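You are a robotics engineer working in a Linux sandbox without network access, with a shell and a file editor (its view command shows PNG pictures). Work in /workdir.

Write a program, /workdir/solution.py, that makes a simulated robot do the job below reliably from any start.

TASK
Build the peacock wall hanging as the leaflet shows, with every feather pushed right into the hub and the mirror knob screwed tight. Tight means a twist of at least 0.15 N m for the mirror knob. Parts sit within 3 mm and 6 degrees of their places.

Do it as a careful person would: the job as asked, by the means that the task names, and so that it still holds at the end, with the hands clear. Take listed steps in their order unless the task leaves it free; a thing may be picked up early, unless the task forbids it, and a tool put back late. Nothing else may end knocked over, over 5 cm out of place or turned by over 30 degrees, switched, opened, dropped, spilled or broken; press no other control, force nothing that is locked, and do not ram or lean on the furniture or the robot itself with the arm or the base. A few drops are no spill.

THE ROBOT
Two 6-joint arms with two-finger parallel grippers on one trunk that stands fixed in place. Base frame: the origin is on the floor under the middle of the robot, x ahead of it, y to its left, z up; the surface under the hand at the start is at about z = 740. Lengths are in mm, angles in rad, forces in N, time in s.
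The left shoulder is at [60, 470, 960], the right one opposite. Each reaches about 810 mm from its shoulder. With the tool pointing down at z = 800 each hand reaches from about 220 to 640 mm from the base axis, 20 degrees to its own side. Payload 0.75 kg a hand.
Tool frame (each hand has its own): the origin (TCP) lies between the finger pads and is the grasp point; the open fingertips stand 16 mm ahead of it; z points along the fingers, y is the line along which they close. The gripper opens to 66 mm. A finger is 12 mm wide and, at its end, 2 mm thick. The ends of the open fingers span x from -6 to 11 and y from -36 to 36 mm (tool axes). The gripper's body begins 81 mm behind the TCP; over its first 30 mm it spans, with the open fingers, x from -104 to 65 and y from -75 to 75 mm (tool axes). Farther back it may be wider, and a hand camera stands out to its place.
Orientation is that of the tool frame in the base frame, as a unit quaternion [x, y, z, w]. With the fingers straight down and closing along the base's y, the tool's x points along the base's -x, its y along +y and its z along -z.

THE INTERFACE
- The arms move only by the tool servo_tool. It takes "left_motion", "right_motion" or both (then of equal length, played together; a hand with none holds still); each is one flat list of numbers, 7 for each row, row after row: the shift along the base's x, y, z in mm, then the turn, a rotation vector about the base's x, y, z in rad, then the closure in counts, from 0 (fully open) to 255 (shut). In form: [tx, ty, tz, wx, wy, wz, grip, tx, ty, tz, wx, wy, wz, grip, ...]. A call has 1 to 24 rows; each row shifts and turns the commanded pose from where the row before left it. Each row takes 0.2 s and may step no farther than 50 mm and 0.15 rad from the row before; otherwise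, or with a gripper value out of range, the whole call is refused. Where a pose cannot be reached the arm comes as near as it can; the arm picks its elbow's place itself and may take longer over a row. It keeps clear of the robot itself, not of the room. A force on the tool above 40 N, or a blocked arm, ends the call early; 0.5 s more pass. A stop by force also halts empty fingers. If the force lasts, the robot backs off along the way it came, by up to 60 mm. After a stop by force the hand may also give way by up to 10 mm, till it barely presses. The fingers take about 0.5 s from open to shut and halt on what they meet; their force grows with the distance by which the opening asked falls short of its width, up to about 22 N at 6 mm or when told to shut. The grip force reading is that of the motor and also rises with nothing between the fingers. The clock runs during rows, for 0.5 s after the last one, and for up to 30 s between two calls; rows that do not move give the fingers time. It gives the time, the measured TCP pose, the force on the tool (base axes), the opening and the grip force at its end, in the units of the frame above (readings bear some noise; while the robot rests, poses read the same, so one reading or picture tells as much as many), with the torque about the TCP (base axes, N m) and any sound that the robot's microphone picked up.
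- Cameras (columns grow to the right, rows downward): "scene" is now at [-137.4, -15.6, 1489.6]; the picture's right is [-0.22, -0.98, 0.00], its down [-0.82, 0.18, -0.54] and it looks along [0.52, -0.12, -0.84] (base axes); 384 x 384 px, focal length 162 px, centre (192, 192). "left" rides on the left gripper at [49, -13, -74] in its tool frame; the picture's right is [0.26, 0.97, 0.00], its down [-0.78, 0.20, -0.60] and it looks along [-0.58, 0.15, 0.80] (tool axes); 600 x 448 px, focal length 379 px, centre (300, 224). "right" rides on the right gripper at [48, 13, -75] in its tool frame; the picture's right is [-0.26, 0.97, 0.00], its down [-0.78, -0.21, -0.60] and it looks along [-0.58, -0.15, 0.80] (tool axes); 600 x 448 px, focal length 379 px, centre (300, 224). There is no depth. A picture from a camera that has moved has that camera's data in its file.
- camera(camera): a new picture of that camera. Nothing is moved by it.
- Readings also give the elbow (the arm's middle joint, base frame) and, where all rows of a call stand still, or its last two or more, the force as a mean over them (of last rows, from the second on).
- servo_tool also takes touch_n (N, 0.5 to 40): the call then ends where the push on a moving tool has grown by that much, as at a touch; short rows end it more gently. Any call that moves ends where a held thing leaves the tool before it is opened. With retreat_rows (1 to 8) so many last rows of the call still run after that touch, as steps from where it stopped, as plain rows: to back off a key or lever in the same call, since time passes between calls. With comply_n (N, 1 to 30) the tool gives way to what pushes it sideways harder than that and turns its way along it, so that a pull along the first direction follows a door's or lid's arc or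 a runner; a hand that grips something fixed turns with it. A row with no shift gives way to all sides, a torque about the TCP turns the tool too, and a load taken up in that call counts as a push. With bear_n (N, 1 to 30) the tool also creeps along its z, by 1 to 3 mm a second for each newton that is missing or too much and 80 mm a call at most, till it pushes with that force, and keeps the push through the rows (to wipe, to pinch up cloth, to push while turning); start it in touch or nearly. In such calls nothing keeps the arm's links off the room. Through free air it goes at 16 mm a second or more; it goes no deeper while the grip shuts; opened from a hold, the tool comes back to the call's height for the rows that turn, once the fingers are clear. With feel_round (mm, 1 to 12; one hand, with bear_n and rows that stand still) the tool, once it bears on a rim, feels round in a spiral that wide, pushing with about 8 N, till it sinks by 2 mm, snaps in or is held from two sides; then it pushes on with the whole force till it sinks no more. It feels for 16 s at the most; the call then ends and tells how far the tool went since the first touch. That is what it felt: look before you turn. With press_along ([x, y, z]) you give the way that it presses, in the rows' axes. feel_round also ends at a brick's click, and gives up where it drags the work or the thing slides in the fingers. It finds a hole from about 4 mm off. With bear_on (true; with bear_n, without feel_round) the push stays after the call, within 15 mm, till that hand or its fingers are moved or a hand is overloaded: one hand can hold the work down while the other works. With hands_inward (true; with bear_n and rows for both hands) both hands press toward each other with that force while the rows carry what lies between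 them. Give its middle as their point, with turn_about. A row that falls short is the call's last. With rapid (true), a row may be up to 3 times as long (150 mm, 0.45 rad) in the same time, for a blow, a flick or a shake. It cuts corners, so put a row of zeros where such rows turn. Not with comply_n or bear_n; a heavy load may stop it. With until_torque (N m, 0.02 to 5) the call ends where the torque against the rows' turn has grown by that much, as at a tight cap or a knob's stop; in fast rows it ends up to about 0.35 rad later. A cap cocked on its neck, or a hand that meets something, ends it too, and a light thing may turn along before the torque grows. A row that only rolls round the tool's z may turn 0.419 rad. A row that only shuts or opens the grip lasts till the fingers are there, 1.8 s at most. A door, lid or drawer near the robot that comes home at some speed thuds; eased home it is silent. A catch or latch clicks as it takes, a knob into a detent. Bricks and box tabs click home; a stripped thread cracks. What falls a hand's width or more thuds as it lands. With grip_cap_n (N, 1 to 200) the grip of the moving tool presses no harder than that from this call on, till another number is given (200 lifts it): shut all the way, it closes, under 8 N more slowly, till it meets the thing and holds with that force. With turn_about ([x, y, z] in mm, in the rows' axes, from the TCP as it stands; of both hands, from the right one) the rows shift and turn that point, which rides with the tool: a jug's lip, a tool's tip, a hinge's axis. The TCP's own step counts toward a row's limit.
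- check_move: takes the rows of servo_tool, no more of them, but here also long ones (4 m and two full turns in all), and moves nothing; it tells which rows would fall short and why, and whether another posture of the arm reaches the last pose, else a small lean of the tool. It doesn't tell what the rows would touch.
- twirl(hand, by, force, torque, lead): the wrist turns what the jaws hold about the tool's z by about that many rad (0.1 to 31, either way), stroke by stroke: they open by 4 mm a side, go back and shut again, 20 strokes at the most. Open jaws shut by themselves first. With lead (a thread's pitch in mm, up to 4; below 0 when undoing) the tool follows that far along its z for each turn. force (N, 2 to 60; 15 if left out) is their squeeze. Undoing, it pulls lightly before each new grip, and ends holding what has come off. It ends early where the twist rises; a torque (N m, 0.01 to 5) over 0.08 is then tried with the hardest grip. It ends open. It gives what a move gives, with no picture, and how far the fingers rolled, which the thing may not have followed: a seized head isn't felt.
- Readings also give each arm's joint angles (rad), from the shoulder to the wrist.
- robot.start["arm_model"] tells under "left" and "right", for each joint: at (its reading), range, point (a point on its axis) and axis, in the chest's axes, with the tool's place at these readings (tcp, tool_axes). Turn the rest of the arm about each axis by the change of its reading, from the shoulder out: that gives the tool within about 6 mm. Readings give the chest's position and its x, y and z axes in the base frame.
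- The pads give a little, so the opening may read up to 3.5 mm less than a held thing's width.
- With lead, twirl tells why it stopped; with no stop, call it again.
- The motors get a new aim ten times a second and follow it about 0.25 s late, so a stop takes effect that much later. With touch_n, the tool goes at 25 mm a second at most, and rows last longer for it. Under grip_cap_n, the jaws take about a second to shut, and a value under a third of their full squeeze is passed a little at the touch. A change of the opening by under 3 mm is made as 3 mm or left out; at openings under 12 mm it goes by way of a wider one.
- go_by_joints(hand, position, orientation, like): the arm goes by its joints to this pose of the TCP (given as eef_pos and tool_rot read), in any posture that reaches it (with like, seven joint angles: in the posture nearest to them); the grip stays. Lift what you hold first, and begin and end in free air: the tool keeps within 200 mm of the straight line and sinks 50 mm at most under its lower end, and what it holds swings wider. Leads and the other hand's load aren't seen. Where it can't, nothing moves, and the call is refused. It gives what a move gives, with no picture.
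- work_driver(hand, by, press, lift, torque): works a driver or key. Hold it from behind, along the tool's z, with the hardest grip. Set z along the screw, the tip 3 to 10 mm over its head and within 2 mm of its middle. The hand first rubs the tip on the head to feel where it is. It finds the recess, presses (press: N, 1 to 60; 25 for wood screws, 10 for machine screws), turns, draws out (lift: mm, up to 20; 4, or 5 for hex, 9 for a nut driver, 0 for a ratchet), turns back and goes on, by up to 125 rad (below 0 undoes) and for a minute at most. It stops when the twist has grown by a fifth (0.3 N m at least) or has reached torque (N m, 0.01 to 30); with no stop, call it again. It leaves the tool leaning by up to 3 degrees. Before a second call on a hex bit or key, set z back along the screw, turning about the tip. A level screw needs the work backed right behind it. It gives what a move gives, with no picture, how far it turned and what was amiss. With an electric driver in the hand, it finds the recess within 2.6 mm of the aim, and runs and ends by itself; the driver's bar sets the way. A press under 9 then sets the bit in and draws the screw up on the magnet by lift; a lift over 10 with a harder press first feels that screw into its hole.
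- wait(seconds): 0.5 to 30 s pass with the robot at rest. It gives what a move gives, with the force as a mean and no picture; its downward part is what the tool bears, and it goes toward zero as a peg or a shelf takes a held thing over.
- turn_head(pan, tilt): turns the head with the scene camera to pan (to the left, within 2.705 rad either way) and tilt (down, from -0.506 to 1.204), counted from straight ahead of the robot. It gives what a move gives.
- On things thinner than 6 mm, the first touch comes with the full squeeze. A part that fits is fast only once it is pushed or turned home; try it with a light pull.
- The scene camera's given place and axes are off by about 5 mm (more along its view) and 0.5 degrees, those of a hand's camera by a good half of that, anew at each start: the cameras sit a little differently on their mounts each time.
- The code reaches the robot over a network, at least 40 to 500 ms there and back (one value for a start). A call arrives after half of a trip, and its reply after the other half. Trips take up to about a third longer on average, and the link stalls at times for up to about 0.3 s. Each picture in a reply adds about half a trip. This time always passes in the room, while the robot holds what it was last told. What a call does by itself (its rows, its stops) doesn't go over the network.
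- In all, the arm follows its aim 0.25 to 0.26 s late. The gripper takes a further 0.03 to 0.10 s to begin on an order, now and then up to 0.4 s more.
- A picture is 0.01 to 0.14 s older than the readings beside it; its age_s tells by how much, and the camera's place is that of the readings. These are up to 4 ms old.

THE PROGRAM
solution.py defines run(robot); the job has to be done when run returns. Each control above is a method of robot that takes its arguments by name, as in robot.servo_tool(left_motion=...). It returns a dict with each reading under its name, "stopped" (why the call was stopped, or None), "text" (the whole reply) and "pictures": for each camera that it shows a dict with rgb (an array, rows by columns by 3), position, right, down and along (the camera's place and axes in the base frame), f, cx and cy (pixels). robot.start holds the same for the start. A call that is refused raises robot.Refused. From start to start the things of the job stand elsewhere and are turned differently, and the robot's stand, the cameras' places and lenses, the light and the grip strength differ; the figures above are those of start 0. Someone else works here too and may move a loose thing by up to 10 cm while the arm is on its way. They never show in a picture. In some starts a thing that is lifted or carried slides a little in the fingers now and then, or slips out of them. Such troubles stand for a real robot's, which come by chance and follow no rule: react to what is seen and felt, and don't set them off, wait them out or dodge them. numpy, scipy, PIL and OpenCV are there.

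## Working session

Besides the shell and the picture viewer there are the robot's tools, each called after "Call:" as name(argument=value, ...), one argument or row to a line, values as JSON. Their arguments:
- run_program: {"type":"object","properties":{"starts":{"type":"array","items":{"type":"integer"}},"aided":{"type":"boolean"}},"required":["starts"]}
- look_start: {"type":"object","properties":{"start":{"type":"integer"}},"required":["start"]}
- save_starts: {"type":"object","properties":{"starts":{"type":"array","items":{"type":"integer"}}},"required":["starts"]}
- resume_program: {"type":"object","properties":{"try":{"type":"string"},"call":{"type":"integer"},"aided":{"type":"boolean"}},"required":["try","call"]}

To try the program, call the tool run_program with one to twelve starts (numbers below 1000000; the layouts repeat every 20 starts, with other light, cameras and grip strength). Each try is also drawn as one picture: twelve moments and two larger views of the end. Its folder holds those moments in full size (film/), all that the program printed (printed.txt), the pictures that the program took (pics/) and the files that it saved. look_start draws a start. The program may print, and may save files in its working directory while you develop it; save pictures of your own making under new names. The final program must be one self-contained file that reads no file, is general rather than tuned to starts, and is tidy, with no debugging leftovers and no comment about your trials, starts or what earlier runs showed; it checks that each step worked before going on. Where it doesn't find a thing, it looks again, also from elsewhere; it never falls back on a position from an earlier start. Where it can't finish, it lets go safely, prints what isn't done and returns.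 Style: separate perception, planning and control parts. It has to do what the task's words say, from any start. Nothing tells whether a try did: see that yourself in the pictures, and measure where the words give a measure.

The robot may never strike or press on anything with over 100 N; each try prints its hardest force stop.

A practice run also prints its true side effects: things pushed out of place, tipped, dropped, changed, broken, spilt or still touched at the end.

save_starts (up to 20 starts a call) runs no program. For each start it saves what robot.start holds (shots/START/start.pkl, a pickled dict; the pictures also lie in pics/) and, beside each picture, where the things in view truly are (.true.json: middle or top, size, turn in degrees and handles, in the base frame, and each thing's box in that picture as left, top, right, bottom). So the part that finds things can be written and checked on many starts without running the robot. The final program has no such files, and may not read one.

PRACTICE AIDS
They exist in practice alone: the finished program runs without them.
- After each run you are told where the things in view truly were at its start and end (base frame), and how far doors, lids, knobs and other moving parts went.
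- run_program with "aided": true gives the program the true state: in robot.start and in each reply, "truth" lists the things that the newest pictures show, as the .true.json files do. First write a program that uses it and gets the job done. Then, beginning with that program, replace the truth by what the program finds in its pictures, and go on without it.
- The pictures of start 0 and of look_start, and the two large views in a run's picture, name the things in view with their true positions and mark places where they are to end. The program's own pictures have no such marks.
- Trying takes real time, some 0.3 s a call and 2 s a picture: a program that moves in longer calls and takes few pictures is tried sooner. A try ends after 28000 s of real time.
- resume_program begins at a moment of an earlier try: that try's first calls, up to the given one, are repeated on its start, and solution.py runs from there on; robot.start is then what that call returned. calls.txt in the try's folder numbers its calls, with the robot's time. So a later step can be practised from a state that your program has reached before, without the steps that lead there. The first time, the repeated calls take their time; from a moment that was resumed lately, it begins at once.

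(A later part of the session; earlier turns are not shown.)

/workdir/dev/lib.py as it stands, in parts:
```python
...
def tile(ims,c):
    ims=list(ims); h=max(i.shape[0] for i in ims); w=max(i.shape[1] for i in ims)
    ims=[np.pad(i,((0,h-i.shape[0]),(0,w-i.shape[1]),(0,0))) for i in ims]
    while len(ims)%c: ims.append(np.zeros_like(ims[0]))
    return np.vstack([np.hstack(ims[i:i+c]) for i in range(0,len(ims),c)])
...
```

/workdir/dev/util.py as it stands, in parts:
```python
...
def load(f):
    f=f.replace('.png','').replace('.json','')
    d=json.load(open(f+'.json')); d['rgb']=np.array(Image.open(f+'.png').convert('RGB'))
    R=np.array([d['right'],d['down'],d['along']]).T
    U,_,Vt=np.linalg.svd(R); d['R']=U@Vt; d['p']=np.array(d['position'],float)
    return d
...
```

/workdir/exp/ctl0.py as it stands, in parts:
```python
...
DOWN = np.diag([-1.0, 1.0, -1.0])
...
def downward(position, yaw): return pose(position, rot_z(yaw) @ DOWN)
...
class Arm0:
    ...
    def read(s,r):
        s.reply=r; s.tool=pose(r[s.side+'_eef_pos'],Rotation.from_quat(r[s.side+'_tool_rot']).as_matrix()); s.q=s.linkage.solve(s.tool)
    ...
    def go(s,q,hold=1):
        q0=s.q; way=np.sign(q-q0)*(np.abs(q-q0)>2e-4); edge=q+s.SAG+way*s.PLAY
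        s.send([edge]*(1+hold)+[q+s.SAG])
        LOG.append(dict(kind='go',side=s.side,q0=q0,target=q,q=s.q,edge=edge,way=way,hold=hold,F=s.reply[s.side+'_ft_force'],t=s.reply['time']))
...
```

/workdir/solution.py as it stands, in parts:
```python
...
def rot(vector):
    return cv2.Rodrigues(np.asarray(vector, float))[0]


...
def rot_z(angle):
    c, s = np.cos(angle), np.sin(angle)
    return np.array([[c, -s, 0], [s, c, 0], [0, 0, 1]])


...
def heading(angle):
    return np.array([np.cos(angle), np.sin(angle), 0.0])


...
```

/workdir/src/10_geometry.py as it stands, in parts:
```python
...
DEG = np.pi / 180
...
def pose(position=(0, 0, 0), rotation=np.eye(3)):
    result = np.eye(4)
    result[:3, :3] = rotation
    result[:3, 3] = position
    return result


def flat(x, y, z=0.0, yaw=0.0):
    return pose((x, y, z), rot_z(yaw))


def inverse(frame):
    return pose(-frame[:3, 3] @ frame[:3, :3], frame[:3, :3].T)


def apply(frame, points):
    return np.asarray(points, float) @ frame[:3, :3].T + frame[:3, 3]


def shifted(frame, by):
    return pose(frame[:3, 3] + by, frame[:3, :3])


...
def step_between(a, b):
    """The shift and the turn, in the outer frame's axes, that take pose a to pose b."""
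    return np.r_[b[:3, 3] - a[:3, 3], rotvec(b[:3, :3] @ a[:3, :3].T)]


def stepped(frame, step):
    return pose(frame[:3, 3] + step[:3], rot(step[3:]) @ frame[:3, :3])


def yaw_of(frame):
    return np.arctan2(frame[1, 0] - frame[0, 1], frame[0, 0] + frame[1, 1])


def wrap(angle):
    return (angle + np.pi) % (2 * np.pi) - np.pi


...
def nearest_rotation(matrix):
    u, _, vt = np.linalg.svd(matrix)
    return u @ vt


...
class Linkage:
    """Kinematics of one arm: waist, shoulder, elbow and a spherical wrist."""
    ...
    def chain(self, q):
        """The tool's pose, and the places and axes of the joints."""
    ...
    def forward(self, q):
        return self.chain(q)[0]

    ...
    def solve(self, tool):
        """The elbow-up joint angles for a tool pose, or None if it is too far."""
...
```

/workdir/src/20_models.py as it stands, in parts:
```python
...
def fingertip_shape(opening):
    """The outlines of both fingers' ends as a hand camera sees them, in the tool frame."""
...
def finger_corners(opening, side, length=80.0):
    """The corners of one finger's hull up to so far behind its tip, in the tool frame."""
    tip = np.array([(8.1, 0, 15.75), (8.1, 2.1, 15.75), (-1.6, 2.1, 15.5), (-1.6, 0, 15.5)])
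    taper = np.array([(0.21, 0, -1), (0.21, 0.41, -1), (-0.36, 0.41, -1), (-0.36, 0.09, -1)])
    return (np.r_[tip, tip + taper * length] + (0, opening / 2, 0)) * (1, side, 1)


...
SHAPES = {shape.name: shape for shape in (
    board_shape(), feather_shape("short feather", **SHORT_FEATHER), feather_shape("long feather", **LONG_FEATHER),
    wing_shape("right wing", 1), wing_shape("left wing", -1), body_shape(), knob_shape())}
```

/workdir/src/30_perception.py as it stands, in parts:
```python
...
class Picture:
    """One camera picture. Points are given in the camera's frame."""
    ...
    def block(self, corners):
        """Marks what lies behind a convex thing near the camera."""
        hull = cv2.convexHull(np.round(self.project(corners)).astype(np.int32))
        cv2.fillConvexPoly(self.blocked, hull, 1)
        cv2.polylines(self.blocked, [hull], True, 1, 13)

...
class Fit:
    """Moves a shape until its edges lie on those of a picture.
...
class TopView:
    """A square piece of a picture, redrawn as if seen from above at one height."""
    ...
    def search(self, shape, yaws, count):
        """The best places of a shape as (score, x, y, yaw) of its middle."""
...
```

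```bash
cd /workdir && cat >> dev/lib.py <<'EOF'
def mounts(S,h):
    pic=Picture(S['pictures'][h]); m=S['arm_model'][h]
    T=pose(S[h+'_eef_pos'],nearest_rotation(np.array(m['tool_axes']).T)); M=inverse(T)@pic.read_pose
    f=Fit(pic,fingertip_shape(66),lambda x:inverse(stepped(M,x)),np.diag([3,3,3,.004,.004,.004])**2*9,reaches=(36,28,20,12,8,5,3,2.5))
    return M,inverse(f.frame)
def blockf(pic,Mt,w):
    for sd in(1,-1): pic.block(apply(inverse(Mt),finger_corners(w,sd)))
EOF
cat > dev/an_a.py <<'EOF'
exec(open('dev/lib.py').read())
out={}
for run in sys.argv[1:]:
    S,B,LOG=pickle.load(open(f'runs/{run}/log.pkl','rb')); M={h:mounts(S,h) for h in('left','right')}; L={h:Linkage(S,h) for h in M}; sh=SHAPES['board']; res=[]; way=None
    for e in LOG:
        if e['kind']=='go': way=e['way']; continue
        h=e['side']; pic=Picture(e['data']); blockf(pic,M[h][1],66); tool=pic.read_pose@inverse(M[h][0]); q=L[h].solve(tool); cam=tool@M[h][1]
        t0=time.time(); c=apply(B,sh.middle); c[2]=755; tv=TopView(pic,cam,c,180,3.0); pl=tv.search(sh,np.arange(0,360,6)*DEG,2); t1=time.time()
        sc,x,y,yaw=pl[0]; B0=flat(x,y,748,yaw)@pose(-sh.middle*[1,1,0]); C0=inverse(cam)@B0
        f=Fit(pic,sh,lambda x:stepped(C0,x),np.diag([10,10,10,.05,.05,.05])**2,reaches=(24,16,12,8,5,3,2.5)); t2=time.time()
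        print(h,e['tag'],'%.2f %.2f'%(sc,pl[1][0]),'yaw %.0f'%(wrap(yaw-yaw_of(B))/DEG),(B0-B)[:2,3],f.matched,f.expected,'%.1f %.1f'%(t1-t0,t2-t1),(q-e['q'])*1e3)
        res.append(dict(h=h,q=q,frame=f.frame,share=f.share,tag=e['tag'],way=way,info=f.information,C0=C0,x=f.x))
    out[run]=(S,B,M,res)
pickle.dump(out,open('dev/an_a.pkl','wb'))
EOF
python3 dev/an_a.py 008_start0 008_start2 008_start11 > v/o.txt; head -50 v/o.txt; awk '{print $3}' v/o.txt | sort -n | head -5
```

```text
left pose 0.47 0.47 yaw 81 [4.96 2.45] 78 256 0.7 0.0 [-1.32  0.34  0.62  0.93 -2.17 -2.75]
left pose 0.49 0.47 yaw 3 [5.32 3.43] 274 304 0.7 0.1 [ -0.5    6.63 -12.34  -0.8    4.85  -0.9 ]
left pose 0.44 0.39 yaw 3 [-0.68  0.43] 297 329 0.7 0.1 [-0.09  3.53 -5.97 -0.27  2.84 -0.65]
left back 0.44 0.40 yaw 3 [2.32 0.43] 307 335 0.7 0.1 [-1.4   2.35 -3.76  1.17  0.32 -0.68]
left back 0.44 0.41 yaw 3 [-0.68  0.43] 308 338 0.7 0.1 [-1.12  3.03 -4.64  0.51  0.33 -0.72]
left back 0.44 0.41 yaw 3 [-0.68  0.43] 311 340 0.7 0.1 [-1.44  3.19 -5.88  1.24  3.03 -0.09]
left back 0.44 0.39 yaw 3 [-0.68  0.43] 310 338 0.7 0.1 [-0.15  4.66 -7.18 -0.12  3.75  0.3 ]
left back 0.44 0.41 yaw 3 [-0.68  0.43] 314 342 0.7 0.1 [-0.97  3.16 -4.48  0.54  0.98 -0.14]
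left pose 0.39 0.38 yaw 135 [ 76.41 176.85] 2 111 0.7 0.0 [-1.04  0.98 -1.74  2.14  1.7  -2.12]
left pose 0.50 0.47 yaw 39 [5.4  8.34] 170 279 0.7 0.1 [-0.31  1.42 -3.35 -1.09  0.96 -0.48]
left pose 0.40 0.38 yaw 3 [-9.68 12.43] 190 223 0.7 0.0 [-1.42 -1.28  2.45 -0.43 -2.69 -0.57]
left pose 0.48 0.47 yaw -15 [ 6.26 14.69] 199 291 0.7 0.1 [-0.86  4.5  -7.99  2.57  4.7  -1.94]
left pose 0.46 0.44 yaw 39 [5.4  8.34] 154 218 0.7 0.0 [-0.3   1.86 -3.53 -1.58  1.56 -0.28]
left back 0.46 0.45 yaw 39 [5.4  8.34] 159 229 0.7 0.0 [-0.42 -0.15  3.49 -1.54 -2.11 -0.32]
left back 0.45 0.44 yaw 39 [5.4  8.34] 169 257 0.7 0.0 [-1.38  1.   -2.3   2.32  1.04 -1.01]
left back 0.46 0.45 yaw 39 [5.4  8.34] 161 233 0.7 0.0 [-1.07  2.18 -4.17  1.54  2.76 -0.71]
left back 0.46 0.45 yaw 39 [5.4  8.34] 143 212 0.7 0.0 [-0.34  2.28 -3.79  0.26  1.58 -0.34]
left back 0.46 0.46 yaw 39 [5.4  8.34] 165 237 0.7 0.0 [-0.8   0.13  3.49  0.57 -7.24 -1.6 ]
left pose 0.54 0.47 yaw -3 [3.66 2.69] 219 232 0.7 0.0 [-0.68  3.14 -5.56 -0.61  2.79 -0.87]
left pose 0.40 0.40 yaw 39 [2.4  8.34] 131 194 0.7 0.0 [-0.94  1.37 -2.59 -0.04  1.71  0.05]
left pose 0.40 0.39 yaw 45 [ 5.37 12.  ] 181 252 0.7 0.1 [-0.15  1.   -0.94 -0.34 -0.04  0.46]
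left pose 0.36 0.33 yaw -81 [1.16 0.54] 160 328 0.7 0.1 [-0.61  2.9  -5.19 -0.31  2.55 -0.6 ]
left pose 0.49 0.49 yaw -45 [-0.49 11.04] 167 214 0.7 0.0 [-0.29 -2.03  4.62  1.51 -3.29 -0.02]
left pose 0.42 0.42 yaw 27 [-28.59   5.04] 24 64 0.7 0.0 [ 1.17  2.54 -4.99  1.4   3.53  1.68]
right pose 0.53 0.49 yaw -3 [-5.34 -0.31] 219 278 0.7 0.1 [-0.99 -4.45  8.21  0.23 -2.79 -0.27]
right pose 0.48 0.43 yaw 3 [-0.68 -8.57] 301 330 0.7 0.1 [-1.29  3.6  -6.86 -1.24  3.69  0.09]
right pose 0.47 0.43 yaw -9 [ -7.04 -12.55] 229 333 0.7 0.1 [ 2.01 -1.02  2.84 -3.44  2.18  2.87]
right back 0.49 0.43 yaw -9 [ -7.04 -12.55] 224 329 0.7 0.1 [ 1.29 -1.64  3.84 -1.21 -2.3   2.94]
right back 0.49 0.43 yaw -9 [ -7.04 -12.55] 221 326 0.7 0.1 [ 1.46 -1.26  1.55 -0.93 -0.01  1.15]
right back 0.49 0.44 yaw -9 [-7.04 -9.55] 221 327 0.7 0.1 [ 0.77 -0.51  0.93  0.98  0.56 -1.35]
right back 0.50 0.44 yaw -9 [-7.04 -9.55] 232 333 0.7 0.1 [ 0.44 -1.06  2.86 -0.62 -2.96  1.61]
right back 0.50 0.43 yaw -3 [-5.34 -9.31] 222 323 0.7 0.1 [ 0.92 -1.21  1.64 -0.71  0.09  1.24]
right pose 0.50 0.47 yaw -3 [-11.34   2.69] 227 295 0.7 0.1 [-1.97 -6.21 11.64 -0.77 -5.16 -1.95]
right pose 0.44 0.43 yaw 33 [-12.93  -4.  ] 78 95 0.7 0.0 [ -3.55 -26.38  53.83  -0.32 -26.76  -6.52]
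right pose 0.45 0.43 yaw 21 [-14.54  23.47] 54 328 0.7 0.1 [-1.72 -9.64 17.34 -0.65 -8.36 -1.95]
right pose 0.49 0.48 yaw 123 [-0.6  -9.44] 79 259 0.7 0.0 [-2.09  1.18 -2.27 -1.83  1.47 -0.14]
right pose 0.38 0.37 yaw -3 [-5.34 -6.31] 268 390 0.7 0.1 [ 0.66 -0.3   1.12  0.47  1.18  0.47]
right back 0.38 0.38 yaw -3 [-8.34 -6.31] 270 392 0.7 0.1 [ 1.32 -1.32  2.52 -0.31 -2.22  2.09]
right back 0.38 0.38 yaw -69 [-10.01  -5.05] 105 329 0.7 0.1 [ 0.63 -0.78  1.45  0.69 -0.46  2.34]
right back 0.39 0.37 yaw -3 [-8.34 -6.31] 263 391 0.7 0.1 [ 0.42 -1.56  2.74  2.38 -0.98  0.14]
right back 0.40 0.38 yaw -3 [-8.34 -6.31] 264 384 0.7 0.1 [ 0.52 -1.59  3.58  1.13 -2.32 -0.26]
right back 0.40 0.38 yaw -3 [-8.34 -6.31] 261 388 0.7 0.1 [ 0.37 -1.96  3.27  0.15 -2.78  2.  ]
right pose 0.56 0.53 yaw -3 [-2.34 -3.31] 256 300 0.7 0.1 [ 0.81 -4.29  7.96  0.33 -4.17 -0.82]
right pose 0.51 0.45 yaw -3 [-5.34 -9.31] 234 274 0.7 0.1 [-1.17  2.7  -4.12 -0.62 -0.29  0.07]
right pose 0.46 0.45 yaw -3 [-14.34  -6.31] 224 286 0.7 0.1 [-2.82 -9.53 18.15 -0.46 -7.92 -1.24]
right pose 0.46 0.45 yaw 3 [-24.68  -2.57] 176 294 0.7 0.1 [-1.61  2.44 -3.74 -1.32  1.16 -0.98]
right pose 0.52 0.45 yaw -9 [-4.04 -9.55] 230 294 0.7 0.1 [ 0.84 -1.08  3.59  0.7  -2.75  0.91]
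right pose 0.44 0.43 yaw 39 [ -3.6  -12.66] 173 311 0.7 0.1 [-1.31  2.92 -3.56  0.52  1.3  -1.21]
left pose 0.57 0.46 yaw -3 [ 3.74 -5.33] 275 328 0.7 0.1 [ 0.    0.48 -0.99  0.03  1.12 -0.28]
left pose 0.59 0.56 yaw -3 [ 3.74 -5.33] 210 239 0.7 0.0 [-0.42 -1.01  0.81  3.05  0.1  -3.02]
0.36
0.38
0.38
0.38
0.39
```

```bash
cd /workdir && cat > dev/an_a.py <<'EOF'
exec(open('dev/lib.py').read())
out={}
for run in sys.argv[1:]:
    S,B,LOG=pickle.load(open(f'runs/{run}/log.pkl','rb')); M={h:mounts(S,h) for h in('left','right')}; L={h:Linkage(S,h) for h in M}; sh=SHAPES['board']; res=[]; way=None; dM={h:[] for h in M}
    for i,e in enumerate(LOG):
        if e['kind']=='go': way=e['way']; continue
        h=e['side']; pic=Picture(e['data']); blockf(pic,M[h][1],66); tool=L[h].forward(e['q']); cam=tool@M[h][1]
        dM[h].append(step_between(M[h][0],inverse(tool)@pic.read_pose))
        best=None
        for dx in(-18,-9,0,9,18):
          for dy in(-18,-9,0,9,18):
            C0=inverse(cam)@shifted(B,(dx,dy,0))
            f=Fit(pic,sh,lambda x:stepped(C0,x),np.diag([10,10,10,.05,.05,.05])**2,reaches=(20,12,8,4,2.5))
            if best is None or f.matched>best.matched: best=f
        C0=best.frame; f=Fit(pic,sh,lambda x:stepped(C0,x),np.diag([10,10,10,.05,.05,.05])**2,reaches=(6,4,3,2.5))
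        res.append(dict(h=h,q=e['q'],qp=L[h].solve(pic.read_pose@inverse(M[h][0])),frame=f.frame,share=f.share,n=f.matched,tag=e['tag'],way=way,info=f.information,C0=C0,x=f.x,i=i))
    print(run,np.array([r['share'] for r in res]))
    for h in M: print(h,(np.array(dM[h])*[1,1,1,1e3,1e3,1e3]).mean(0),(np.array(dM[h])*[1,1,1,1e3,1e3,1e3]).std(0))
    out[run]=(S,B,M,res)
pickle.dump(out,open('dev/an_a.pkl','wb'))
EOF
python3 dev/an_a.py 008_start0 008_start2 008_start11
```

```text
008_start0 [0.89 0.9  0.9  0.92 0.91 0.91 0.91 0.92 0.9  0.91 0.85 0.91 0.88 0.85 0.83 0.88 0.86 0.88 0.94 0.89 0.87 0.89 0.88 0.84 0.79 0.91 0.69 0.68 0.68 0.67 0.7  0.69 0.77 0.83 0.78 0.88 0.69
 0.69 0.68 0.68 0.68 0.68 0.85 0.85 0.78 0.76 0.79 0.81]
left [-0.35  0.4   0.23  0.21 -0.16 -0.1 ] [0.3  0.27 0.31 1.2  1.06 0.62]
right [ 0.49  0.67  0.14 -0.16  0.02  0.26] [0.59 0.65 0.21 1.02 0.99 0.99]
008_start2 [0.84 0.88 0.93 0.94 0.9  0.9  0.92 0.89 0.86 0.9  0.89 0.9  0.87 0.86 0.9  0.87 0.87 0.88 0.83 0.89 0.82 0.86 0.86 0.88 0.87 0.87 0.8  0.81 0.81 0.81 0.81 0.78 0.87 0.84 0.81 0.88 0.86
 0.86 0.87 0.87 0.88 0.86 0.84 0.8  0.87 0.79 0.82 0.87]
left [ 0.01  0.46 -0.07 -0.7   0.02  0.06] [0.55 0.41 0.44 1.1  1.46 0.8 ]
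right [ 0.37  0.51  0.21  0.08  0.53 -0.13] [0.47 0.41 0.23 1.17 1.07 0.74]
008_start11 [0.83 0.86 0.85 0.85 0.85 0.86 0.86 0.87 0.88 0.87 0.86 0.88 0.87 0.87 0.87 0.87 0.87 0.85 0.88 0.87 0.88 0.84 0.9  0.9  0.85 0.83 0.87 0.87 0.84 0.87 0.87 0.87 0.78 0.87 0.84 0.77 0.84
 0.85 0.84 0.84 0.83 0.84 0.85 0.82 0.76 0.88 0.85 0.84]
left [-0.4  -0.51 -0.18  0.77 -1.61 -0.32] [0.36 0.35 0.14 1.08 1.86 0.86]
right [-0.1  -0.14  0.27 -0.8  -0.69  0.27] [0.56 0.45 0.39 1.15 1.02 0.88]
```

```bash
cd /workdir && cat > dev/an_a2.py <<'EOF'
exec(open('dev/lib.py').read())
from scipy.optimize import least_squares
out=pickle.load(open('dev/an_a.pkl','rb'))
def grav(L,q):
    T,pl,ax=L.chain(q); ms=[((pl[1]+pl[2])/2,.8,2),((pl[2]+pl[3])/2,.9,3),(pl[3]+T[:3,2]*80,.9,6)]
    t=np.zeros(6)
    for c,m,n in ms:
        for j in range(n): t[j]+=np.cross(c-pl[j],[0,0,-9.81*m])@ax[j]/1000
    return t
for run,(S,B,M,res) in out.items():
    L={h:Linkage(S,h) for h in M}
    for mode in('const','grav','grav+way','grav+way+mount'):
      for key in('q','qp'):
        def f(x,full=False):
            Bx=stepped(B,np.r_[x[0],x[1],0,0,0,x[2]/1e3]); r=[]
            for e in res:
                o=x[3:27] if e['h']=='left' else x[27:51]; q=e[key]; d=o[:6].copy()
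                if 'grav' in mode: d+=o[6:12]*grav(L[e['h']],q)
                if 'way' in mode: d+=o[12:18]*e['way']
                Mt=M[e['h']][1]
                if 'mount' in mode: Mt=stepped(Mt,o[18:24]*[1,1,1,1e-3,1e-3,1e-3])
                pred=L[e['h']].forward(q+d/1e3); true=Bx@inverse(e['frame'])@inverse(Mt)
                r.append(step_between(pred,true)*[1,1,1,200,200,200])
            if full: return np.array(r)
            return np.r_[np.ravel(r),x[:3]/[.3,.3,5]*.5,x[3:]*np.tile([.01]*18+[.3]*3+[.05]*3,2)]
        r=least_squares(f,np.zeros(51),loss='soft_l1'); R=f(r.x,True)
        print(run,mode,key,'rms',np.sqrt((R**2).mean(0))*[1,1,1,5,5,5],r.x[:3])
      for o in(r.x[3:27],r.x[27:]): print('     d',o[:6].round(0),'g',o[6:12].round(1),'w',o[12:18].round(1),'m',o[18:].round(1))
EOF
python3 dev/an_a2.py
```

```text
008_start0 const q rms [ 4.67  3.06  0.43  1.95  1.88 50.13] [ 3.   -0.58 -5.51]
008_start0 const qp rms [ 4.65  2.91  0.42  1.72  1.95 50.42] [  2.34  -0.93 -12.33]
     d [ 19.   1.   9. -38. -45.  -7.] g [ 0. -0. -0. -0.  0. -0.] w [-0. -0.  0. -0.  0. -0.] m [-0.  0. -0.  0. -0.  0.]
     d [ 18.   5.  -2. -42. -26.  10.] g [0. 0. 0. 0. 0. 0.] w [0. 0. 0. 0. 0. 0.] m [0. 0. 0. 0. 0. 0.]
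008_start0 grav q rms [ 4.69  3.01  0.27  1.71  2.11 50.15] [ 3.71 -0.33 -6.06]
008_start0 grav qp rms [ 4.67  2.86  0.28  1.53  2.14 50.43] [  2.88  -0.59 -12.62]
     d [ 18.   6.  -7. -38. -45.  -9.] g [ 0.  -0.5  4.2  2.2 -5.7 -0. ] w [ 0. -0.  0. -0. -0.  0.] m [-0. -0.  0.  0. -0. -0.]
     d [ 18.  13. -14. -42. -25.   9.] g [ 0.  -0.8  2.5  1.7 -3.   0. ] w [0. 0. 0. 0. 0. 0.] m [0. 0. 0. 0. 0. 0.]
008_start0 grav+way q rms [ 4.66  2.98  0.27  1.72  2.12 50.08] [ 3.77 -0.3  -6.08]
008_start0 grav+way qp rms [ 4.63  2.81  0.28  1.54  2.17 50.33] [  2.89  -0.54 -12.5 ]
     d [ 18.   6.  -4. -38. -46.  -9.] g [ 0.  -0.5  3.5  1.8  0.6  0. ] w [ 0.   0.   0.  -0.1  0.7  0.2] m [-0.  0.  0.  0. -0.  0.]
     d [ 18.  13. -14. -42. -25.   9.] g [ 0.  -0.8  2.5  6.4 -2.8  0. ] w [-0.3  0.   0.2  0.6  0.2 -0.5] m [0. 0. 0. 0. 0. 0.]
008_start0 grav+way+mount q rms [ 4.61  2.92  0.3   1.7   1.65 50.12] [ 2.66 -0.32 -8.26]
008_start0 grav+way+mount qp rms [ 4.53  2.85  0.29  1.57  1.51 50.35] [ 2.54 -0.53 -8.59]
     d [ 18.   2.  -8. -38. -43.  -3.] g [-0.  -0.4  4.9  7.2 -0.9 -0. ] w [ 0.1  0.  -0.  -0.1  0.4  0.2] m [ 0.1 -0.8  1.6 -0.5 -0.6  1.5]
     d [ 18.  10. -13. -41. -24.   5.] g [-0.  -0.6  2.4  9.1 -2.8  0. ] w [-0.4 -0.1 -0.1  0.6 -0.1 -0.5] m [ 0.2 -0.3  0.8  2.3 -0.8  0.8]
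008_start2 const q rms [0.19 0.28 0.42 1.18 1.47 1.01] [-0.01  2.63  5.16]
008_start2 const qp rms [0.36 0.47 0.37 0.78 1.05 0.71] [-0.08  1.84 -1.36]
     d [-10.   7.   0.   1.  17.  -5.] g [-0.  0.  0. -0. -0.  0.] w [-0.  0. -0.  0.  0.  0.] m [-0. -0. -0. -0.  0. -0.]
     d [ 10.  -0.   6.  -1. -32. -17.] g [0. 0. 0. 0. 0. 0.] w [0. 0. 0. 0. 0. 0.] m [0. 0. 0. 0. 0. 0.]
008_start2 grav q rms [0.2  0.26 0.42 1.23 1.39 1.04] [0.03 2.46 5.05]
008_start2 grav qp rms [0.35 0.44 0.32 0.93 0.97 0.8 ] [-0.09  1.63 -1.12]
     d [-10.  16. -15.   1.  17.  -5.] g [-0.  -0.9  3.8 -4.6 -3.  -0. ] w [-0. -0.  0.  0. -0.  0.] m [ 0.  0.  0. -0. -0.  0.]
     d [ 10.   3. -27.  -1. -33. -17.] g [-0.  -0.5  9.  -4.1 -8.8  0. ] w [0. 0. 0. 0. 0. 0.] m [0. 0. 0. 0. 0. 0.]
008_start2 grav+way q rms [0.2  0.26 0.41 1.25 1.37 1.04] [0.02 2.4  4.89]
008_start2 grav+way qp rms [0.35 0.39 0.3  1.02 0.93 0.81] [-0.12  1.41 -0.82]
     d [-10.  17. -17.   1.  17.  -4.] g [-0.  -1.   4.2 -5.7 -2.4 -0. ] w [-0.   0.5  0.7 -0.1  0.6  0. ] m [ 0.  0. -0.  0.  0. -0.]
     d [ 10.   1. -17.  -1. -34. -18.] g [ 0.  -0.4  6.9 -2.2 -4.3 -0. ] w [ 0.  -0.7 -1.1  0.4  0.5 -0.5] m [0. 0. 0. 0. 0. 0.]
008_start2 grav+way+mount q rms [0.19 0.24 0.4  1.22 1.15 0.94] [-0.06  2.39  5.33]
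008_start2 grav+way+mount qp rms [0.17 0.22 0.27 0.73 0.57 0.64] [-0.03  1.48  5.38]
     d [-10.  12.  -7.   1.  17.   2.] g [ 0.  -0.7  1.9 -2.7  7.3  0. ] w [ 0.   0.6  0.9 -0.3  0.7  0.1] m [-0.2 -0.5  0.5  0.4 -0.   0.9]
     d [ 11.  -3. -10.  -0. -33. -24.] g [-0.  -0.1  4.7  5.   4.1 -0. ] w [-0.  -0.5 -0.8  0.3  0.4 -0.4] m [ 0.  -1.   1.1  0.6  1.   0.8]
008_start11 const q rms [0.27 0.29 0.43 1.56 2.07 1.4 ] [-6.88  2.52 -1.37]
008_start11 const qp rms [0.38 0.46 0.41 1.27 1.42 1.19] [-7.84  1.94 -1.48]
     d [ 18.  16. -12. -74.  49. -62.] g [-0.  0.  0. -0. -0. -0.] w [ 0.  0.  0. -0.  0. -0.] m [ 0.  0. -0.  0. -0. -0.]
     d [-13.  -3.  12.  36.  28.   3.] g [0. 0. 0. 0. 0. 0.] w [0. 0. 0. 0. 0. 0.] m [0. 0. 0. 0. 0. 0.]
008_start11 grav q rms [0.26 0.36 0.23 1.76 2.15 1.41] [-6.15  2.2  -2.1 ]
008_start11 grav qp rms [0.37 0.48 0.22 1.38 1.67 1.13] [-6.86  1.65 -2.02]
     d [ 17.  32.  -6. -74.  51. -63.] g [ 0.  -1.3 -3.1 -5.3 -0.9 -0. ] w [ 0.  0. -0. -0. -0.  0.] m [ 0. -0. -0.  0. -0.  0.]
     d [-14.   8.  10.  36.  30.   2.] g [-0.  -0.9 -0.7 -5.8 -6.4  0. ] w [0. 0. 0. 0. 0. 0.] m [0. 0. 0. 0. 0. 0.]
008_start11 grav+way q rms [0.26 0.33 0.22 1.81 2.12 1.41] [-5.86  2.19 -1.82]
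008_start11 grav+way qp rms [0.38 0.45 0.22 1.28 1.67 1.09] [-6.62  1.7  -1.56]
     d [ 17.  32.  -8. -74.  51. -63.] g [-0.  -1.4 -2.7 -4.9  0.5 -0. ] w [ 0.1  0.4  0.8  0.1  0.6 -0.1] m [-0. -0.  0. -0. -0. -0.]
     d [-15.  10.   9.  36.  31.   2.] g [-0.  -0.9 -1.  -5.7 -2.7 -0. ] w [ 0.1  0.9  1.7  0.1  1.1 -0.1] m [0. 0. 0. 0. 0. 0.]
008_start11 grav+way+mount q rms [0.29 0.3  0.23 1.47 1.54 1.26] [-6.    1.52 -3.71]
008_start11 grav+way+mount qp rms [0.28 0.34 0.19 1.12 1.33 0.92] [-6.07  1.7  -4.85]
     d [ 17.  40. -16. -75.  55. -65.] g [-0.  -1.6 -2.6 -5.6  2.4  0. ] w [-0.1  0.4  0.9  0.2  0.7 -0.2] m [ 0.9  0.6 -0.6  1.3 -1.7  0.9]
     d [-16.  11. -11.  34.  34.   4.] g [-0.  -0.8  2.5 -2.   2.6  0. ] w [-0.   0.3  0.7  0.1  0.5 -0.2] m [ 0.8  0.5  0.1 -1.7  1.5 -0.4]
```

```bash
cd /workdir && cat > dev/an_a3.py <<'EOF'
exec(open('dev/lib.py').read())
exec(open('dev/an_a2.py').read().split("for run,")[0].split("out=")[1].split('\n',1)[1])
for run in('008_start0','008_start2','008_start11'):
    S,B,LOG=pickle.load(open(f'runs/{run}/log.pkl','rb'))
    for h in('left','right'):
        L=Linkage(S,h); G=[e for e in LOG if e['kind']=='go' and e['side']==h]
        E=np.array([e['edge']-e['q'] for e in G])*1e3; W=np.array([e['way'] for e in G]); D=np.array([e['target']-e['q0'] for e in G])*1e3; g=np.array([grav(L,e['q']) for e in G])
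        print(run,h)
        for j in range(6):
            k=np.abs(D[:,j])>5; A=np.c_[np.ones(len(G)),W[:,j],g[:,j],W[:,j]*np.abs(g[:,j]),W[:,j]*(np.abs(D[:,j])>30)][k]
            if j in(0,3,5): A[:,2:4]=0
            c=np.linalg.lstsq(A,E[k,j],rcond=None)[0]; print('   j',j,c,'res %.2f'%np.std(A@c-E[k,j]),'g',g[:,j].min().round(1),g[:,j].max().round(1))
        if run=='008_start0' and h=='right':
            for e in G: print(e['q'],((e['target']-e['q0'])*1e3).round(),((e['edge']-e['q'])*1e3).round(1),e['hold'])
EOF
python3 dev/an_a3.py
```

```text
008_start0 left
   j 0 [ 6.03  3.2   0.    0.   -2.96] res 5.22 g 0.0 0.0
   j 1 [-47.48 -63.86   4.74   7.97   8.71] res 7.61 g 2.5 10.3
   j 2 [ 107.01 -200.51  -32.5    51.96   18.29] res 19.16 g 3.8 4.1
   j 3 [-13.87   2.88   0.     0.     1.58] res 12.78 g -0.2 0.1
   j 4 [   7.71    6.53 -318.93 -274.37   -1.48] res 18.15 g -0.1 0.2
   j 5 [ 7.75  4.81  0.    0.   -4.84] res 7.58 g -0.0 0.0
008_start0 right
   j 0 [ 2.31  4.81  0.    0.   -4.92] res 3.86 g 0.0 0.0
   j 1 [ 72.44  45.14 -10.25  -4.92   7.08] res 14.38 g 2.4 10.4
   j 2 [-519.33  421.78  141.74 -116.17    7.35] res 24.69 g 3.3 4.0
   j 3 [-6.01  2.17  0.    0.   -0.55] res 12.70 g -0.2 0.2
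   j 4 [-13.4  -18.93   6.42 195.18  -2.  ] res 25.26 g -0.2 0.2
   j 5 [ 2.51  8.09  0.    0.   -6.17] res 9.06 g -0.0 0.0
[ 0.31 -0.41  2.21  0.01  1.31  0.3 ] [-565. -483.  843.    1. -377. -559.] [ -3.4  10.5   5.8  -8.2 -16.4  -2.8] 1
[ 0.69  0.65  1.37  0.16  1.21 -1.03] [  384.  1050.  -828.   124.  -128. -1327.] [  8.2   5.1 -15.3 -16.6 -23.7   5.9] 1
[0.83 0.92 0.78 0.22 1.56 1.86] [ 132.  262. -581.   82.  353. 2891.] [ -1.    4.7 -17.7  21.    1.9  -0.6] 1
[ 0.97  0.2   1.93 -0.13  0.81  0.46] [  145.  -716.  1155.  -369.  -750. -1382.] [ 10.7  -8.2  -4.7 -23.8   0.8  11.7] 1
[ 0.97  0.2   1.91 -0.1   0.82  0.47] [ 10.   8. -10.  10.  10.  20.] [ 10.5  14.8 -17.8 -14.5  -1.1  22.3] 1
[ 0.98  0.21  1.89 -0.08  0.84  0.48] [ 10.   8. -10.  10.  10.  20.] [  8.1  15.2 -19.4  -8.8  -2.7  14.1] 1
[ 0.96  0.2   1.89 -0.07  0.82  0.45] [-10.  -8.  10. -10. -10. -20.] [ -1.   -7.5  -3.8 -14.6  -1.3   2.2] 1
[ 0.95  0.18  1.89 -0.07  0.82  0.41] [-10.  -8.  10. -10. -10. -20.] [  1.8 -10.6  -2.9 -16.9  -4.2  10.9] 1
[ 0.95  0.19  1.88 -0.04  0.83  0.42] [ 10.   8. -10.  10.  10.  20.] [ 10.1  12.  -18.1 -12.8   1.3  21.5] 1
[ 0.68  0.73  1.19  0.12  1.35 -1.66] [ -264.   513.  -643.   154.   480. -2081.] [  2.7 -10.2  12.3  -9.  -41.   -4.8] 1
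[ 0.81  1.19  0.32  0.1   1.64 -2.1 ] [ 126.  370. -696.  -21.  175. -454.] [   2.9  -78.8  145.9   -4.2 -110.7  -21.3] 1
[ 0.7   0.86  0.92 -0.13  1.66 -1.43] [-101. -366.  640. -244.  -16.  673.] [  0.5 -45.9  37.1 -17.9 -43.5  10.5] 1
[ 0.9   0.58  1.55 -0.06  1.01  2.47] [ 192. -288.  652.   89. -674. 3885.] [ -1.7 -21.1   2.9  26.9 -19.8 -13.7] 1
[ 0.9   0.33  1.66 -0.01  1.29  0.36] [   -0.  -242.   118.    42.   282. -2108.] [ -1.5  -9.5  -6.9 -11.    6.   -7.9] 1
[0.9  0.34 1.64 0.01 1.3  0.38] [ 10.   8. -10.  10.  10.  20.] [  7.   10.8 -15.1  -6.1   2.6  11.5] 2
[0.91 0.35 1.62 0.03 1.31 0.39] [ 10.   8. -10.  10.  10.  20.] [  7.3  12.  -18.1  -5.9   4.8  11.9] 2
[0.9  0.34 1.63 0.03 1.29 0.37] [-10.  -8.  10. -10. -10. -20.] [-2.4 -8.3 -8.1 -7.8  3.8 -4.9] 2
[0.88 0.33 1.64 0.03 1.27 0.35] [-10.  -8.  10. -10. -10. -20.] [ -0.7  -9.   -8.7 -12.6   2.9   0.8] 2
[0.89 0.33 1.62 0.05 1.28 0.36] [ 10.   8. -10.  10.  10.  20.] [  7.3  14.  -20.1  -5.7   7.2  13.8] 2
[ 0.81  0.69  1.31  0.06  1.28 -0.28] [ -69.  356. -320.   -6.    2. -628.] [  4.4  16.2 -31.6 -23.5   5.2   1.1] 1
[ 0.97  0.7   1.14 -0.06  1.45  1.8 ] [ 146.    6. -163. -100.  171. 2077.] [ -4.1   7.  -21.   11.7   5.1   1.5] 1
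[ 0.82  1.01  0.47 -0.01  1.63 -2.36] [ -153.   249.  -552.    48.   104. -4174.] [ -4.1 -49.2  88.2   3.6 -78.6 -15.1] 1
[ 1.06  0.81  1.1  -0.25  1.21  2.17] [ 234. -209.  639. -228. -428. 4520.] [ -2.  -25.3  -5.4  11.8  -6.   -1.8] 1
[ 0.9   0.55  1.6  -0.01  1.03  0.28] [ -150.  -259.   499.   221.  -167. -1880.] [  1.9 -11.7 -13.1 -11.3   5.3   2.1] 1
[ 1.08  0.62  1.25 -0.28  1.35  1.74] [ 172.   64. -344. -247.  320. 1457.] [ -3.1   5.4 -22.   10.8   3.1  -0.6] 1
[ 0.29 -0.42  2.19  0.02  1.32  0.29] [ -775. -1035.   957.   288.   -41. -1438.] [  7.4  -0.2   5.5  -8.1 -10.1   5.5] 1
008_start2 left
   j 0 [ 4.84  6.41  0.    0.   -5.02] res 5.58 g 0.0 0.0
   j 1 [135.87 123.13 -16.87 -12.65   0.43] res 11.16 g 2.5 10.3
   j 2 [-544.76  357.31  149.37  -96.46    2.15] res 26.70 g 3.5 4.0
   j 3 [-6.97 -0.42  0.    0.   -2.32] res 15.48 g -0.2 0.1
   j 4 [-22.93  -8.22  91.54  65.26  -4.84] res 22.00 g -0.2 0.1
   j 5 [ 4.21  5.35  0.    0.   -4.28] res 10.12 g -0.0 0.0
008_start2 right
   j 0 [ 5.04  3.24  0.    0.   -2.6 ] res 3.70 g 0.0 0.0
   j 1 [72.57 53.46 -7.68 -3.8   4.45] res 13.15 g 2.5 10.3
   j 2 [-416.93   80.34  102.12  -18.57   14.96] res 26.91 g 3.8 4.1
   j 3 [-14.4    2.68   0.     0.     5.37] res 9.47 g -0.1 0.1
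   j 4 [ -2.48   5.51 -71.42 -38.92   9.96] res 23.35 g -0.0 0.2
   j 5 [ 9.92  4.86  0.    0.   -2.85] res 7.46 g -0.0 0.0
008_start11 left
   j 0 [ 5.25  2.96  0.    0.   -1.49] res 5.05 g 0.0 0.0
   j 1 [ 96.13  86.72 -11.89  -8.16   3.34] res 9.48 g 2.6 10.2
   j 2 [-928.58  641.7   243.82 -168.65   12.23] res 14.89 g 3.6 3.9
   j 3 [-13.47   0.49   0.     0.    -2.71] res 9.43 g -0.1 0.1
   j 4 [-12.35   1.35 115.27  50.25  -6.92] res 16.69 g -0.1 0.1
   j 5 [8.04 5.2  0.   0.   0.77] res 5.60 g -0.0 0.0
008_start11 right
   j 0 [ 0.83  4.47  0.    0.   -3.52] res 4.62 g 0.0 0.0
   j 1 [122.79 109.19 -12.55  -9.36   6.87] res 5.93 g 2.5 10.4
   j 2 [182.88 227.02 -51.59 -54.91   7.1 ] res 14.22 g 3.8 4.1
   j 3 [-4.06  4.69  0.    0.    2.1 ] res 14.24 g -0.1 0.1
   j 4 [ 7.86 -0.96  2.41 49.44  6.69] res 14.21 g -0.0 0.2
   j 5 [ 2.42  5.1   0.    0.   -3.95] res 7.09 g -0.0 0.0
```

```bash
cd /workdir && cat > exp/b.py <<'EOF'
def run(robot):
    rng=np.random.default_rng(2)
    arms={h:Arm0(robot,h) for h in('left','right')}
    def sync(a,q):
        T=a.linkage.forward(q); t=a.reply['time']
        r=robot.go_by_joints(hand=a.side,position=T[:3,3].tolist(),orientation=Rotation.from_matrix(T[:3,:3]).as_quat().tolist(),like=np.insert(q,2,0).tolist())
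        a.read(r); a.aim=q.copy(); print('sync',a.side,r['time']-t,(q-a.q)*1e3,r['stopped']); return r
    for h,a in arms.items():
        r=sync(a,a.q.copy()); print(r['text'][:200],'...',r['text'][-300:])
        sync(a,a.linkage.solve(downward((280,400*(1 if h=='left' else -1),980),0)))
    for h,a in arms.items():
        park=a.q.copy(); n=0; sg=1 if h=='left' else -1
        for rad in(230,300,380,450,510,550,580,620,670):
            b=-sg*rng.uniform(.2,1.0); p=a.linkage.shoulder+heading(b)*rad; p[2]=830; tilt=max(0,(rad-570)/200)
            while True:
                T=pose(p,rot(heading(b-np.pi/2)*tilt)@rot_z(rng.uniform(-3,3))@DOWN); q=a.linkage.solve(T)
                if abs(q[5])<2.8: break
            print(rad,q); a.go(q,2); a.go(q,2)
            for hold in(2,2,1,4):
                for s in(1,-1): a.go(a.q+s*np.array([10,12,-15,15,15,20])*1e-3,hold=hold)
        a.go(park)
    pickle.dump((robot.start,None,LOG),open('log.pkl','wb'))
EOF
cat src/10*.py src/20*.py src/30*.py exp/ctl0.py exp/b.py > solution.py
```

```text
(no output)
```

Call:
run_program(
  starts=[0,2],
  aided=true,
)

```text
start 0: the program ran to its end; ended at 344 s after 193 calls; force stops 0; side effects: none; picture: runs/009_start0/film.png
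truly, at the start (base frame, mm): peacock board middle [408.0, -76.0, 766.0], turned 9.0 degrees; long feather middle [252.0, 247.0, 750.0], turned -91.0 degrees; short feather middle [286.0, -267.0, 750.0], turned 167.0 degrees; long feather middle [310.0, 247.0, 750.0], turned -91.0 degrees; short feather middle [300.0, -322.0, 750.0], turned 0.0 degrees; long feather middle [368.0, 246.0, 750.0], turned -91.0 degrees; short feather middle [300.0, -378.0, 750.0], turned 0.0 degrees; long feather middle [426.0, 245.0, 750.0], turned -91.0 degrees; short feather middle [300.0, -434.0, 750.0], turned 0.0 degrees; long feather middle [645.0, 282.0, 745.0], turned -51.0 degrees; peacock wing middle [411.0, -301.0, 750.0], turned -90.0 degrees; peacock wing middle [499.0, -303.0, 750.0], turned -90.0 degrees; peacock body middle [477.0, -417.0, 750.0], turned -90.0 degrees; mirror knob middle [374.0, -416.0, 752.0], turned -90.0 degrees; long feather tray middle [368.0, 246.0, 746.0], turned -91.0 degrees; peacock piece tray middle [400.0, -350.0, 746.0], turned -90.0 degrees
truly, at the end (base frame, mm): peacock board middle [404.0, -78.0, 766.0], turned 8.0 degrees; long feather middle [257.0, 245.0, 750.0], turned -90.0 degrees; short feather middle [285.0, -267.0, 750.0], turned 167.0 degrees; long feather middle [315.0, 244.0, 750.0], turned -90.0 degrees; short feather middle [300.0, -322.0, 750.0], turned 0.0 degrees; long feather middle [373.0, 244.0, 750.0], turned -90.0 degrees; short feather middle [300.0, -378.0, 750.0], turned 0.0 degrees; long feather middle [431.0, 244.0, 750.0], turned -90.0 degrees; short feather middle [300.0, -434.0, 750.0], turned 0.0 degrees; long feather middle [645.0, 293.0, 745.0], turned -41.0 degrees; peacock wing middle [411.0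, -301.0, 750.0], turned -90.0 degrees; peacock wing middle [499.0, -303.0, 750.0], turned -90.0 degrees; peacock body middle [477.0, -417.0, 750.0], turned -90.0 degrees; mirror knob middle [374.0, -416.0, 752.0], turned -90.0 degrees; peacock piece tray middle [400.0, -350.0, 746.0], turned -90.0 degrees; long feather tray middle [373.0, 244.0, 746.0], turned -90.0 degrees
sync left 0.8 [-0.18 -5.08 -3.87  0.23  4.48 -0.15] None
time: 0.8
left_eef_pos: [276.5, 85.5, 1048.9]
left_tool_rot: [0.002, 1.0, 0.012, -0.007]
left_ft_force: [-0.5, -0.3, 1.3]
left_wrist_torque: [-0.09, -0.05, 0.06]
left_gripper_width: 66.0
left_gripper_ ... 0, -0.02, 0.05]
right_gripper_width: 66.0
right_gripper_force: 0.1
right_joint angles: [0.873, 0.096, 0.0, 1.388, 0.0, 1.677, 0.867]
right_elbow: [116.1, -402.9, 1253.1]
chest position: [-0.1, -0.0, 959.7]
chest axes: [[1.0, 0.0, 0.0], [0.0, 1.0, 0.0], [0.0, 0.0, 1.0]]
head pan, tilt: [-0.22, 1.004]
sync left 1.9999999999999998 [ -6.15 -18.18   4.51   0.13  -5.31  -8.19] None
sync right 3.7 [ 0.44 -6.12 -0.89 -0.73 -1.45 -1.63] None
time: 3.7
left_eef_pos: [279.6, 398.9, 976.7]
left_tool_rot: [-0.001, 1.0, 0.003, -0.01]
left_ft_force: [5.0, -2.5, 2.4]
left_wrist_torque: [0.02, 0.09, 0.09]
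left_gripper_width: 66.0
left_gripper_for ... 5, -0.04, 0.03]
right_gripper_width: 66.0
right_gripper_force: 0.2
right_joint angles: [0.873, 0.101, 0.0, 1.389, 0.0, 1.677, 0.867]
right_elbow: [117.9, -400.9, 1252.0]
chest position: [-0.1, -0.0, 959.7]
chest axes: [[1.0, 0.0, 0.0], [0.0, 1.0, 0.0], [0.0, 0.0, 1.0]]
head pan, tilt: [-0.22, 1.004]
sync right 1.7999999999999998 [ -7.15 -12.9   -2.19   0.72  -1.98 -13.35] None
230 [ 0.41 -0.06  2.52 -0.    0.68 -0.8 ]
300 [ 0.85  0.12  2.27 -0.    0.75 -1.6 ]
380 [ 0.68  0.32  1.95 -0.    0.86  2.05]
450 [ 0.35  0.51  1.64 -0.    1.   -2.32]
510 [ 0.42  0.69  1.31 -0.    1.15  1.36]
550 [ 0.65  0.84  1.03 -0.    1.28 -1.45]
580 [ 0.55  0.93  0.84 -0.    1.32  1.56]
620 [ 0.54  0.94  0.85 -0.    1.1   1.34]
670 [0.97 0.98 0.83 0.   0.83 2.07]
230 [ 0.51 -0.06  2.52  0.    0.68  2.39]
300 [0.48 0.12 2.27 0.   0.75 0.41]
380 [ 0.91  0.33  1.95  0.    0.86 -0.74]
450 [ 0.45  0.51  1.64  0.    1.   -2.09]
510 [ 0.58  0.69  1.31  0.    1.15 -0.59]
550 [0.29 0.84 1.03 0.   1.28 2.66]
580 [ 0.36  0.93  0.84  0.    1.32 -1.95]
620 [ 0.74  0.94  0.85  0.    1.1  -1.35]
670 [0.72 0.98 0.83 0.   0.83 1.28]

start 2: the program ran to its end; ended at 332 s after 193 calls; force stops 0; side effects: none; picture: runs/009_start2/film.png
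truly, at the start (base frame, mm): peacock board middle [412.0, 76.0, 766.0], turned -15.0 degrees; long feather middle [276.0, 454.0, 750.0], turned -103.0 degrees; short feather middle [309.0, -177.0, 750.0], turned -56.0 degrees; long feather middle [333.0, 441.0, 750.0], turned -103.0 degrees; short feather middle [286.0, -234.0, 750.0], turned -7.0 degrees; long feather middle [389.0, 428.0, 750.0], turned -103.0 degrees; short feather middle [279.0, -290.0, 750.0], turned -7.0 degrees; long feather middle [446.0, 415.0, 750.0], turned -103.0 degrees; short feather middle [272.0, -345.0, 750.0], turned -7.0 degrees; long feather middle [502.0, 401.0, 750.0], turned -103.0 degrees; peacock wing middle [400.0, -206.0, 750.0], turned 151.0 degrees; peacock wing middle [488.0, -204.0, 750.0], turned 139.0 degrees; peacock body middle [449.0, -351.0, 750.0], turned -97.0 degrees; mirror knob middle [348.0, -337.0, 752.0], turned -97.0 degrees; peacock piece tray middle [382.0, -274.0, 746.0], turned -97.0 degrees; long feather tray middle [389.0, 428.0, 746.0], turned -103.0 degrees
truly, at the end (base frame, mm): peacock board middle [406.0, 123.0, 766.0], turned -31.0 degrees; long feather middle [276.0, 454.0, 750.0], turned -103.0 degrees; short feather middle [309.0, -177.0, 750.0], turned -56.0 degrees; long feather middle [333.0, 441.0, 750.0], turned -103.0 degrees; short feather middle [286.0, -234.0, 750.0], turned -7.0 degrees; long feather middle [389.0, 428.0, 750.0], turned -103.0 degrees; short feather middle [279.0, -290.0, 750.0], turned -7.0 degrees; long feather middle [446.0, 415.0, 750.0], turned -103.0 degrees; short feather middle [272.0, -345.0, 750.0], turned -7.0 degrees; long feather middle [502.0, 401.0, 750.0], turned -103.0 degrees; peacock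 wing middle [400.0, -206.0, 750.0], turned 151.0 degrees; peacock wing middle [488.0, -204.0, 750.0], turned 139.0 degrees; peacock body middle [449.0, -351.0, 750.0], turned -97.0 degrees; mirror knob middle [348.0, -337.0, 752.0], turned -97.0 degrees; long feather tray middle [389.0, 428.0, 746.0], turned -103.0 degrees; peacock piece tray middle [382.0, -274.0, 746.0], turned -97.0 degrees
sync left 0.8 [ 0.16 -5.27 -4.09  1.95  0.64  0.08] None
time: 0.8
left_eef_pos: [321.9, 148.3, 1024.6]
left_tool_rot: [0.001, 1.0, 0.011, -0.008]
left_ft_force: [-0.2, 0.0, 2.8]
left_wrist_torque: [0.04, 0.02, 0.01]
left_gripper_width: 66.0
left_gripper_fo ... 0.05, 0.08, -0.01]
right_gripper_width: 66.0
right_gripper_force: 0.0
right_joint angles: [1.07, 0.38, 0.0, 1.093, 0.0, 1.689, 1.063]
right_elbow: [140.0, -323.9, 1215.9]
chest position: [-0.1, 0.3, 960.0]
chest axes: [[1.0, 0.0, 0.0], [0.0, 1.0, 0.0], [0.0, 0.0, 1.0]]
head pan, tilt: [0.051, 0.794]
sync left 1.7 [ -7.71 -13.92  -1.72   2.7   -2.06 -10.45] None
sync right 3.3 [ 0.34 -5.03 -5.29 -1.55  4.89  2.18] None
time: 3.3
left_eef_pos: [278.6, 399.1, 976.0]
left_tool_rot: [0.0, 1.0, 0.004, -0.008]
left_ft_force: [4.5, -1.8, 1.2]
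left_wrist_torque: [0.03, 0.03, 0.08]
left_gripper_width: 66.0
left_gripper_force ... 5, 0.01, -0.03]
right_gripper_width: 66.0
right_gripper_force: 0.0
right_joint angles: [1.07, 0.387, 0.0, 1.094, 0.002, 1.686, 1.063]
right_elbow: [141.0, -322.0, 1215.0]
chest position: [-0.1, 0.3, 960.0]
chest axes: [[1.0, 0.0, 0.0], [0.0, 1.0, 0.0], [0.0, 0.0, 1.0]]
head pan, tilt: [0.051, 0.794]
sync right 2.1000000000000005 [ -4.84 -16.71   0.85  -0.41  -5.02  -2.73] None
230 [ 0.41 -0.06  2.52 -0.    0.68 -0.8 ]
300 [ 0.85  0.12  2.27 -0.    0.75 -1.6 ]
380 [ 0.68  0.33  1.95 -0.    0.86  2.05]
450 [ 0.35  0.51  1.64 -0.    1.   -2.32]
510 [ 0.42  0.69  1.31 -0.    1.15  1.36]
550 [ 0.65  0.84  1.03 -0.    1.28 -1.45]
580 [ 0.55  0.93  0.85 -0.    1.31  1.56]
620 [ 0.54  0.94  0.85 -0.    1.1   1.34]
670 [0.97 0.98 0.83 0.   0.83 2.07]
230 [ 0.51 -0.06  2.52  0.    0.68  2.39]
300 [0.48 0.13 2.27 0.   0.75 0.41]
380 [ 0.91  0.33  1.95  0.    0.86 -0.74]
450 [ 0.45  0.51  1.64  0.    1.   -2.09]
510 [ 0.58  0.69  1.31  0.    1.14 -0.59]
550 [0.29 0.84 1.03 0.   1.28 2.66]
580 [ 0.36  0.93  0.85  0.    1.31 -1.95]
620 [ 0.74  0.94  0.85  0.    1.1  -1.35]
670 [0.72 0.98 0.83 0.   0.83 1.28]
```

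```bash
cd /workdir && head -40 runs/009_start0/printed.txt
```

```text
sync left 0.8 [-0.18 -5.08 -3.87  0.23  4.48 -0.15] None
time: 0.8
left_eef_pos: [276.5, 85.5, 1048.9]
left_tool_rot: [0.002, 1.0, 0.012, -0.007]
left_ft_force: [-0.5, -0.3, 1.3]
left_wrist_torque: [-0.09, -0.05, 0.06]
left_gripper_width: 66.0
left_gripper_ ... 0, -0.02, 0.05]
right_gripper_width: 66.0
right_gripper_force: 0.1
right_joint angles: [0.873, 0.096, 0.0, 1.388, 0.0, 1.677, 0.867]
right_elbow: [116.1, -402.9, 1253.1]
chest position: [-0.1, -0.0, 959.7]
chest axes: [[1.0, 0.0, 0.0], [0.0, 1.0, 0.0], [0.0, 0.0, 1.0]]
head pan, tilt: [-0.22, 1.004]
sync left 1.9999999999999998 [ -6.15 -18.18   4.51   0.13  -5.31  -8.19] None
sync right 3.7 [ 0.44 -6.12 -0.89 -0.73 -1.45 -1.63] None
time: 3.7
left_eef_pos: [279.6, 398.9, 976.7]
left_tool_rot: [-0.001, 1.0, 0.003, -0.01]
left_ft_force: [5.0, -2.5, 2.4]
left_wrist_torque: [0.02, 0.09, 0.09]
left_gripper_width: 66.0
left_gripper_for ... 5, -0.04, 0.03]
right_gripper_width: 66.0
right_gripper_force: 0.2
right_joint angles: [0.873, 0.101, 0.0, 1.389, 0.0, 1.677, 0.867]
right_elbow: [117.9, -400.9, 1252.0]
chest position: [-0.1, -0.0, 959.7]
chest axes: [[1.0, 0.0, 0.0], [0.0, 1.0, 0.0], [0.0, 0.0, 1.0]]
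head pan, tilt: [-0.22, 1.004]
sync right 1.7999999999999998 [ -7.15 -12.9   -2.19   0.72  -1.98 -13.35] None
230 [ 0.41 -0.06  2.52 -0.    0.68 -0.8 ]
300 [ 0.85  0.12  2.27 -0.    0.75 -1.6 ]
380 [ 0.68  0.32  1.95 -0.    0.86  2.05]
450 [ 0.35  0.51  1.64 -0.    1.   -2.32]
510 [ 0.42  0.69  1.31 -0.    1.15  1.36]
550 [ 0.65  0.84  1.03 -0.    1.28 -1.45]
580 [ 0.55  0.93  0.84 -0.    1.32  1.56]
620 [ 0.54  0.94  0.85 -0.    1.1   1.34]
```

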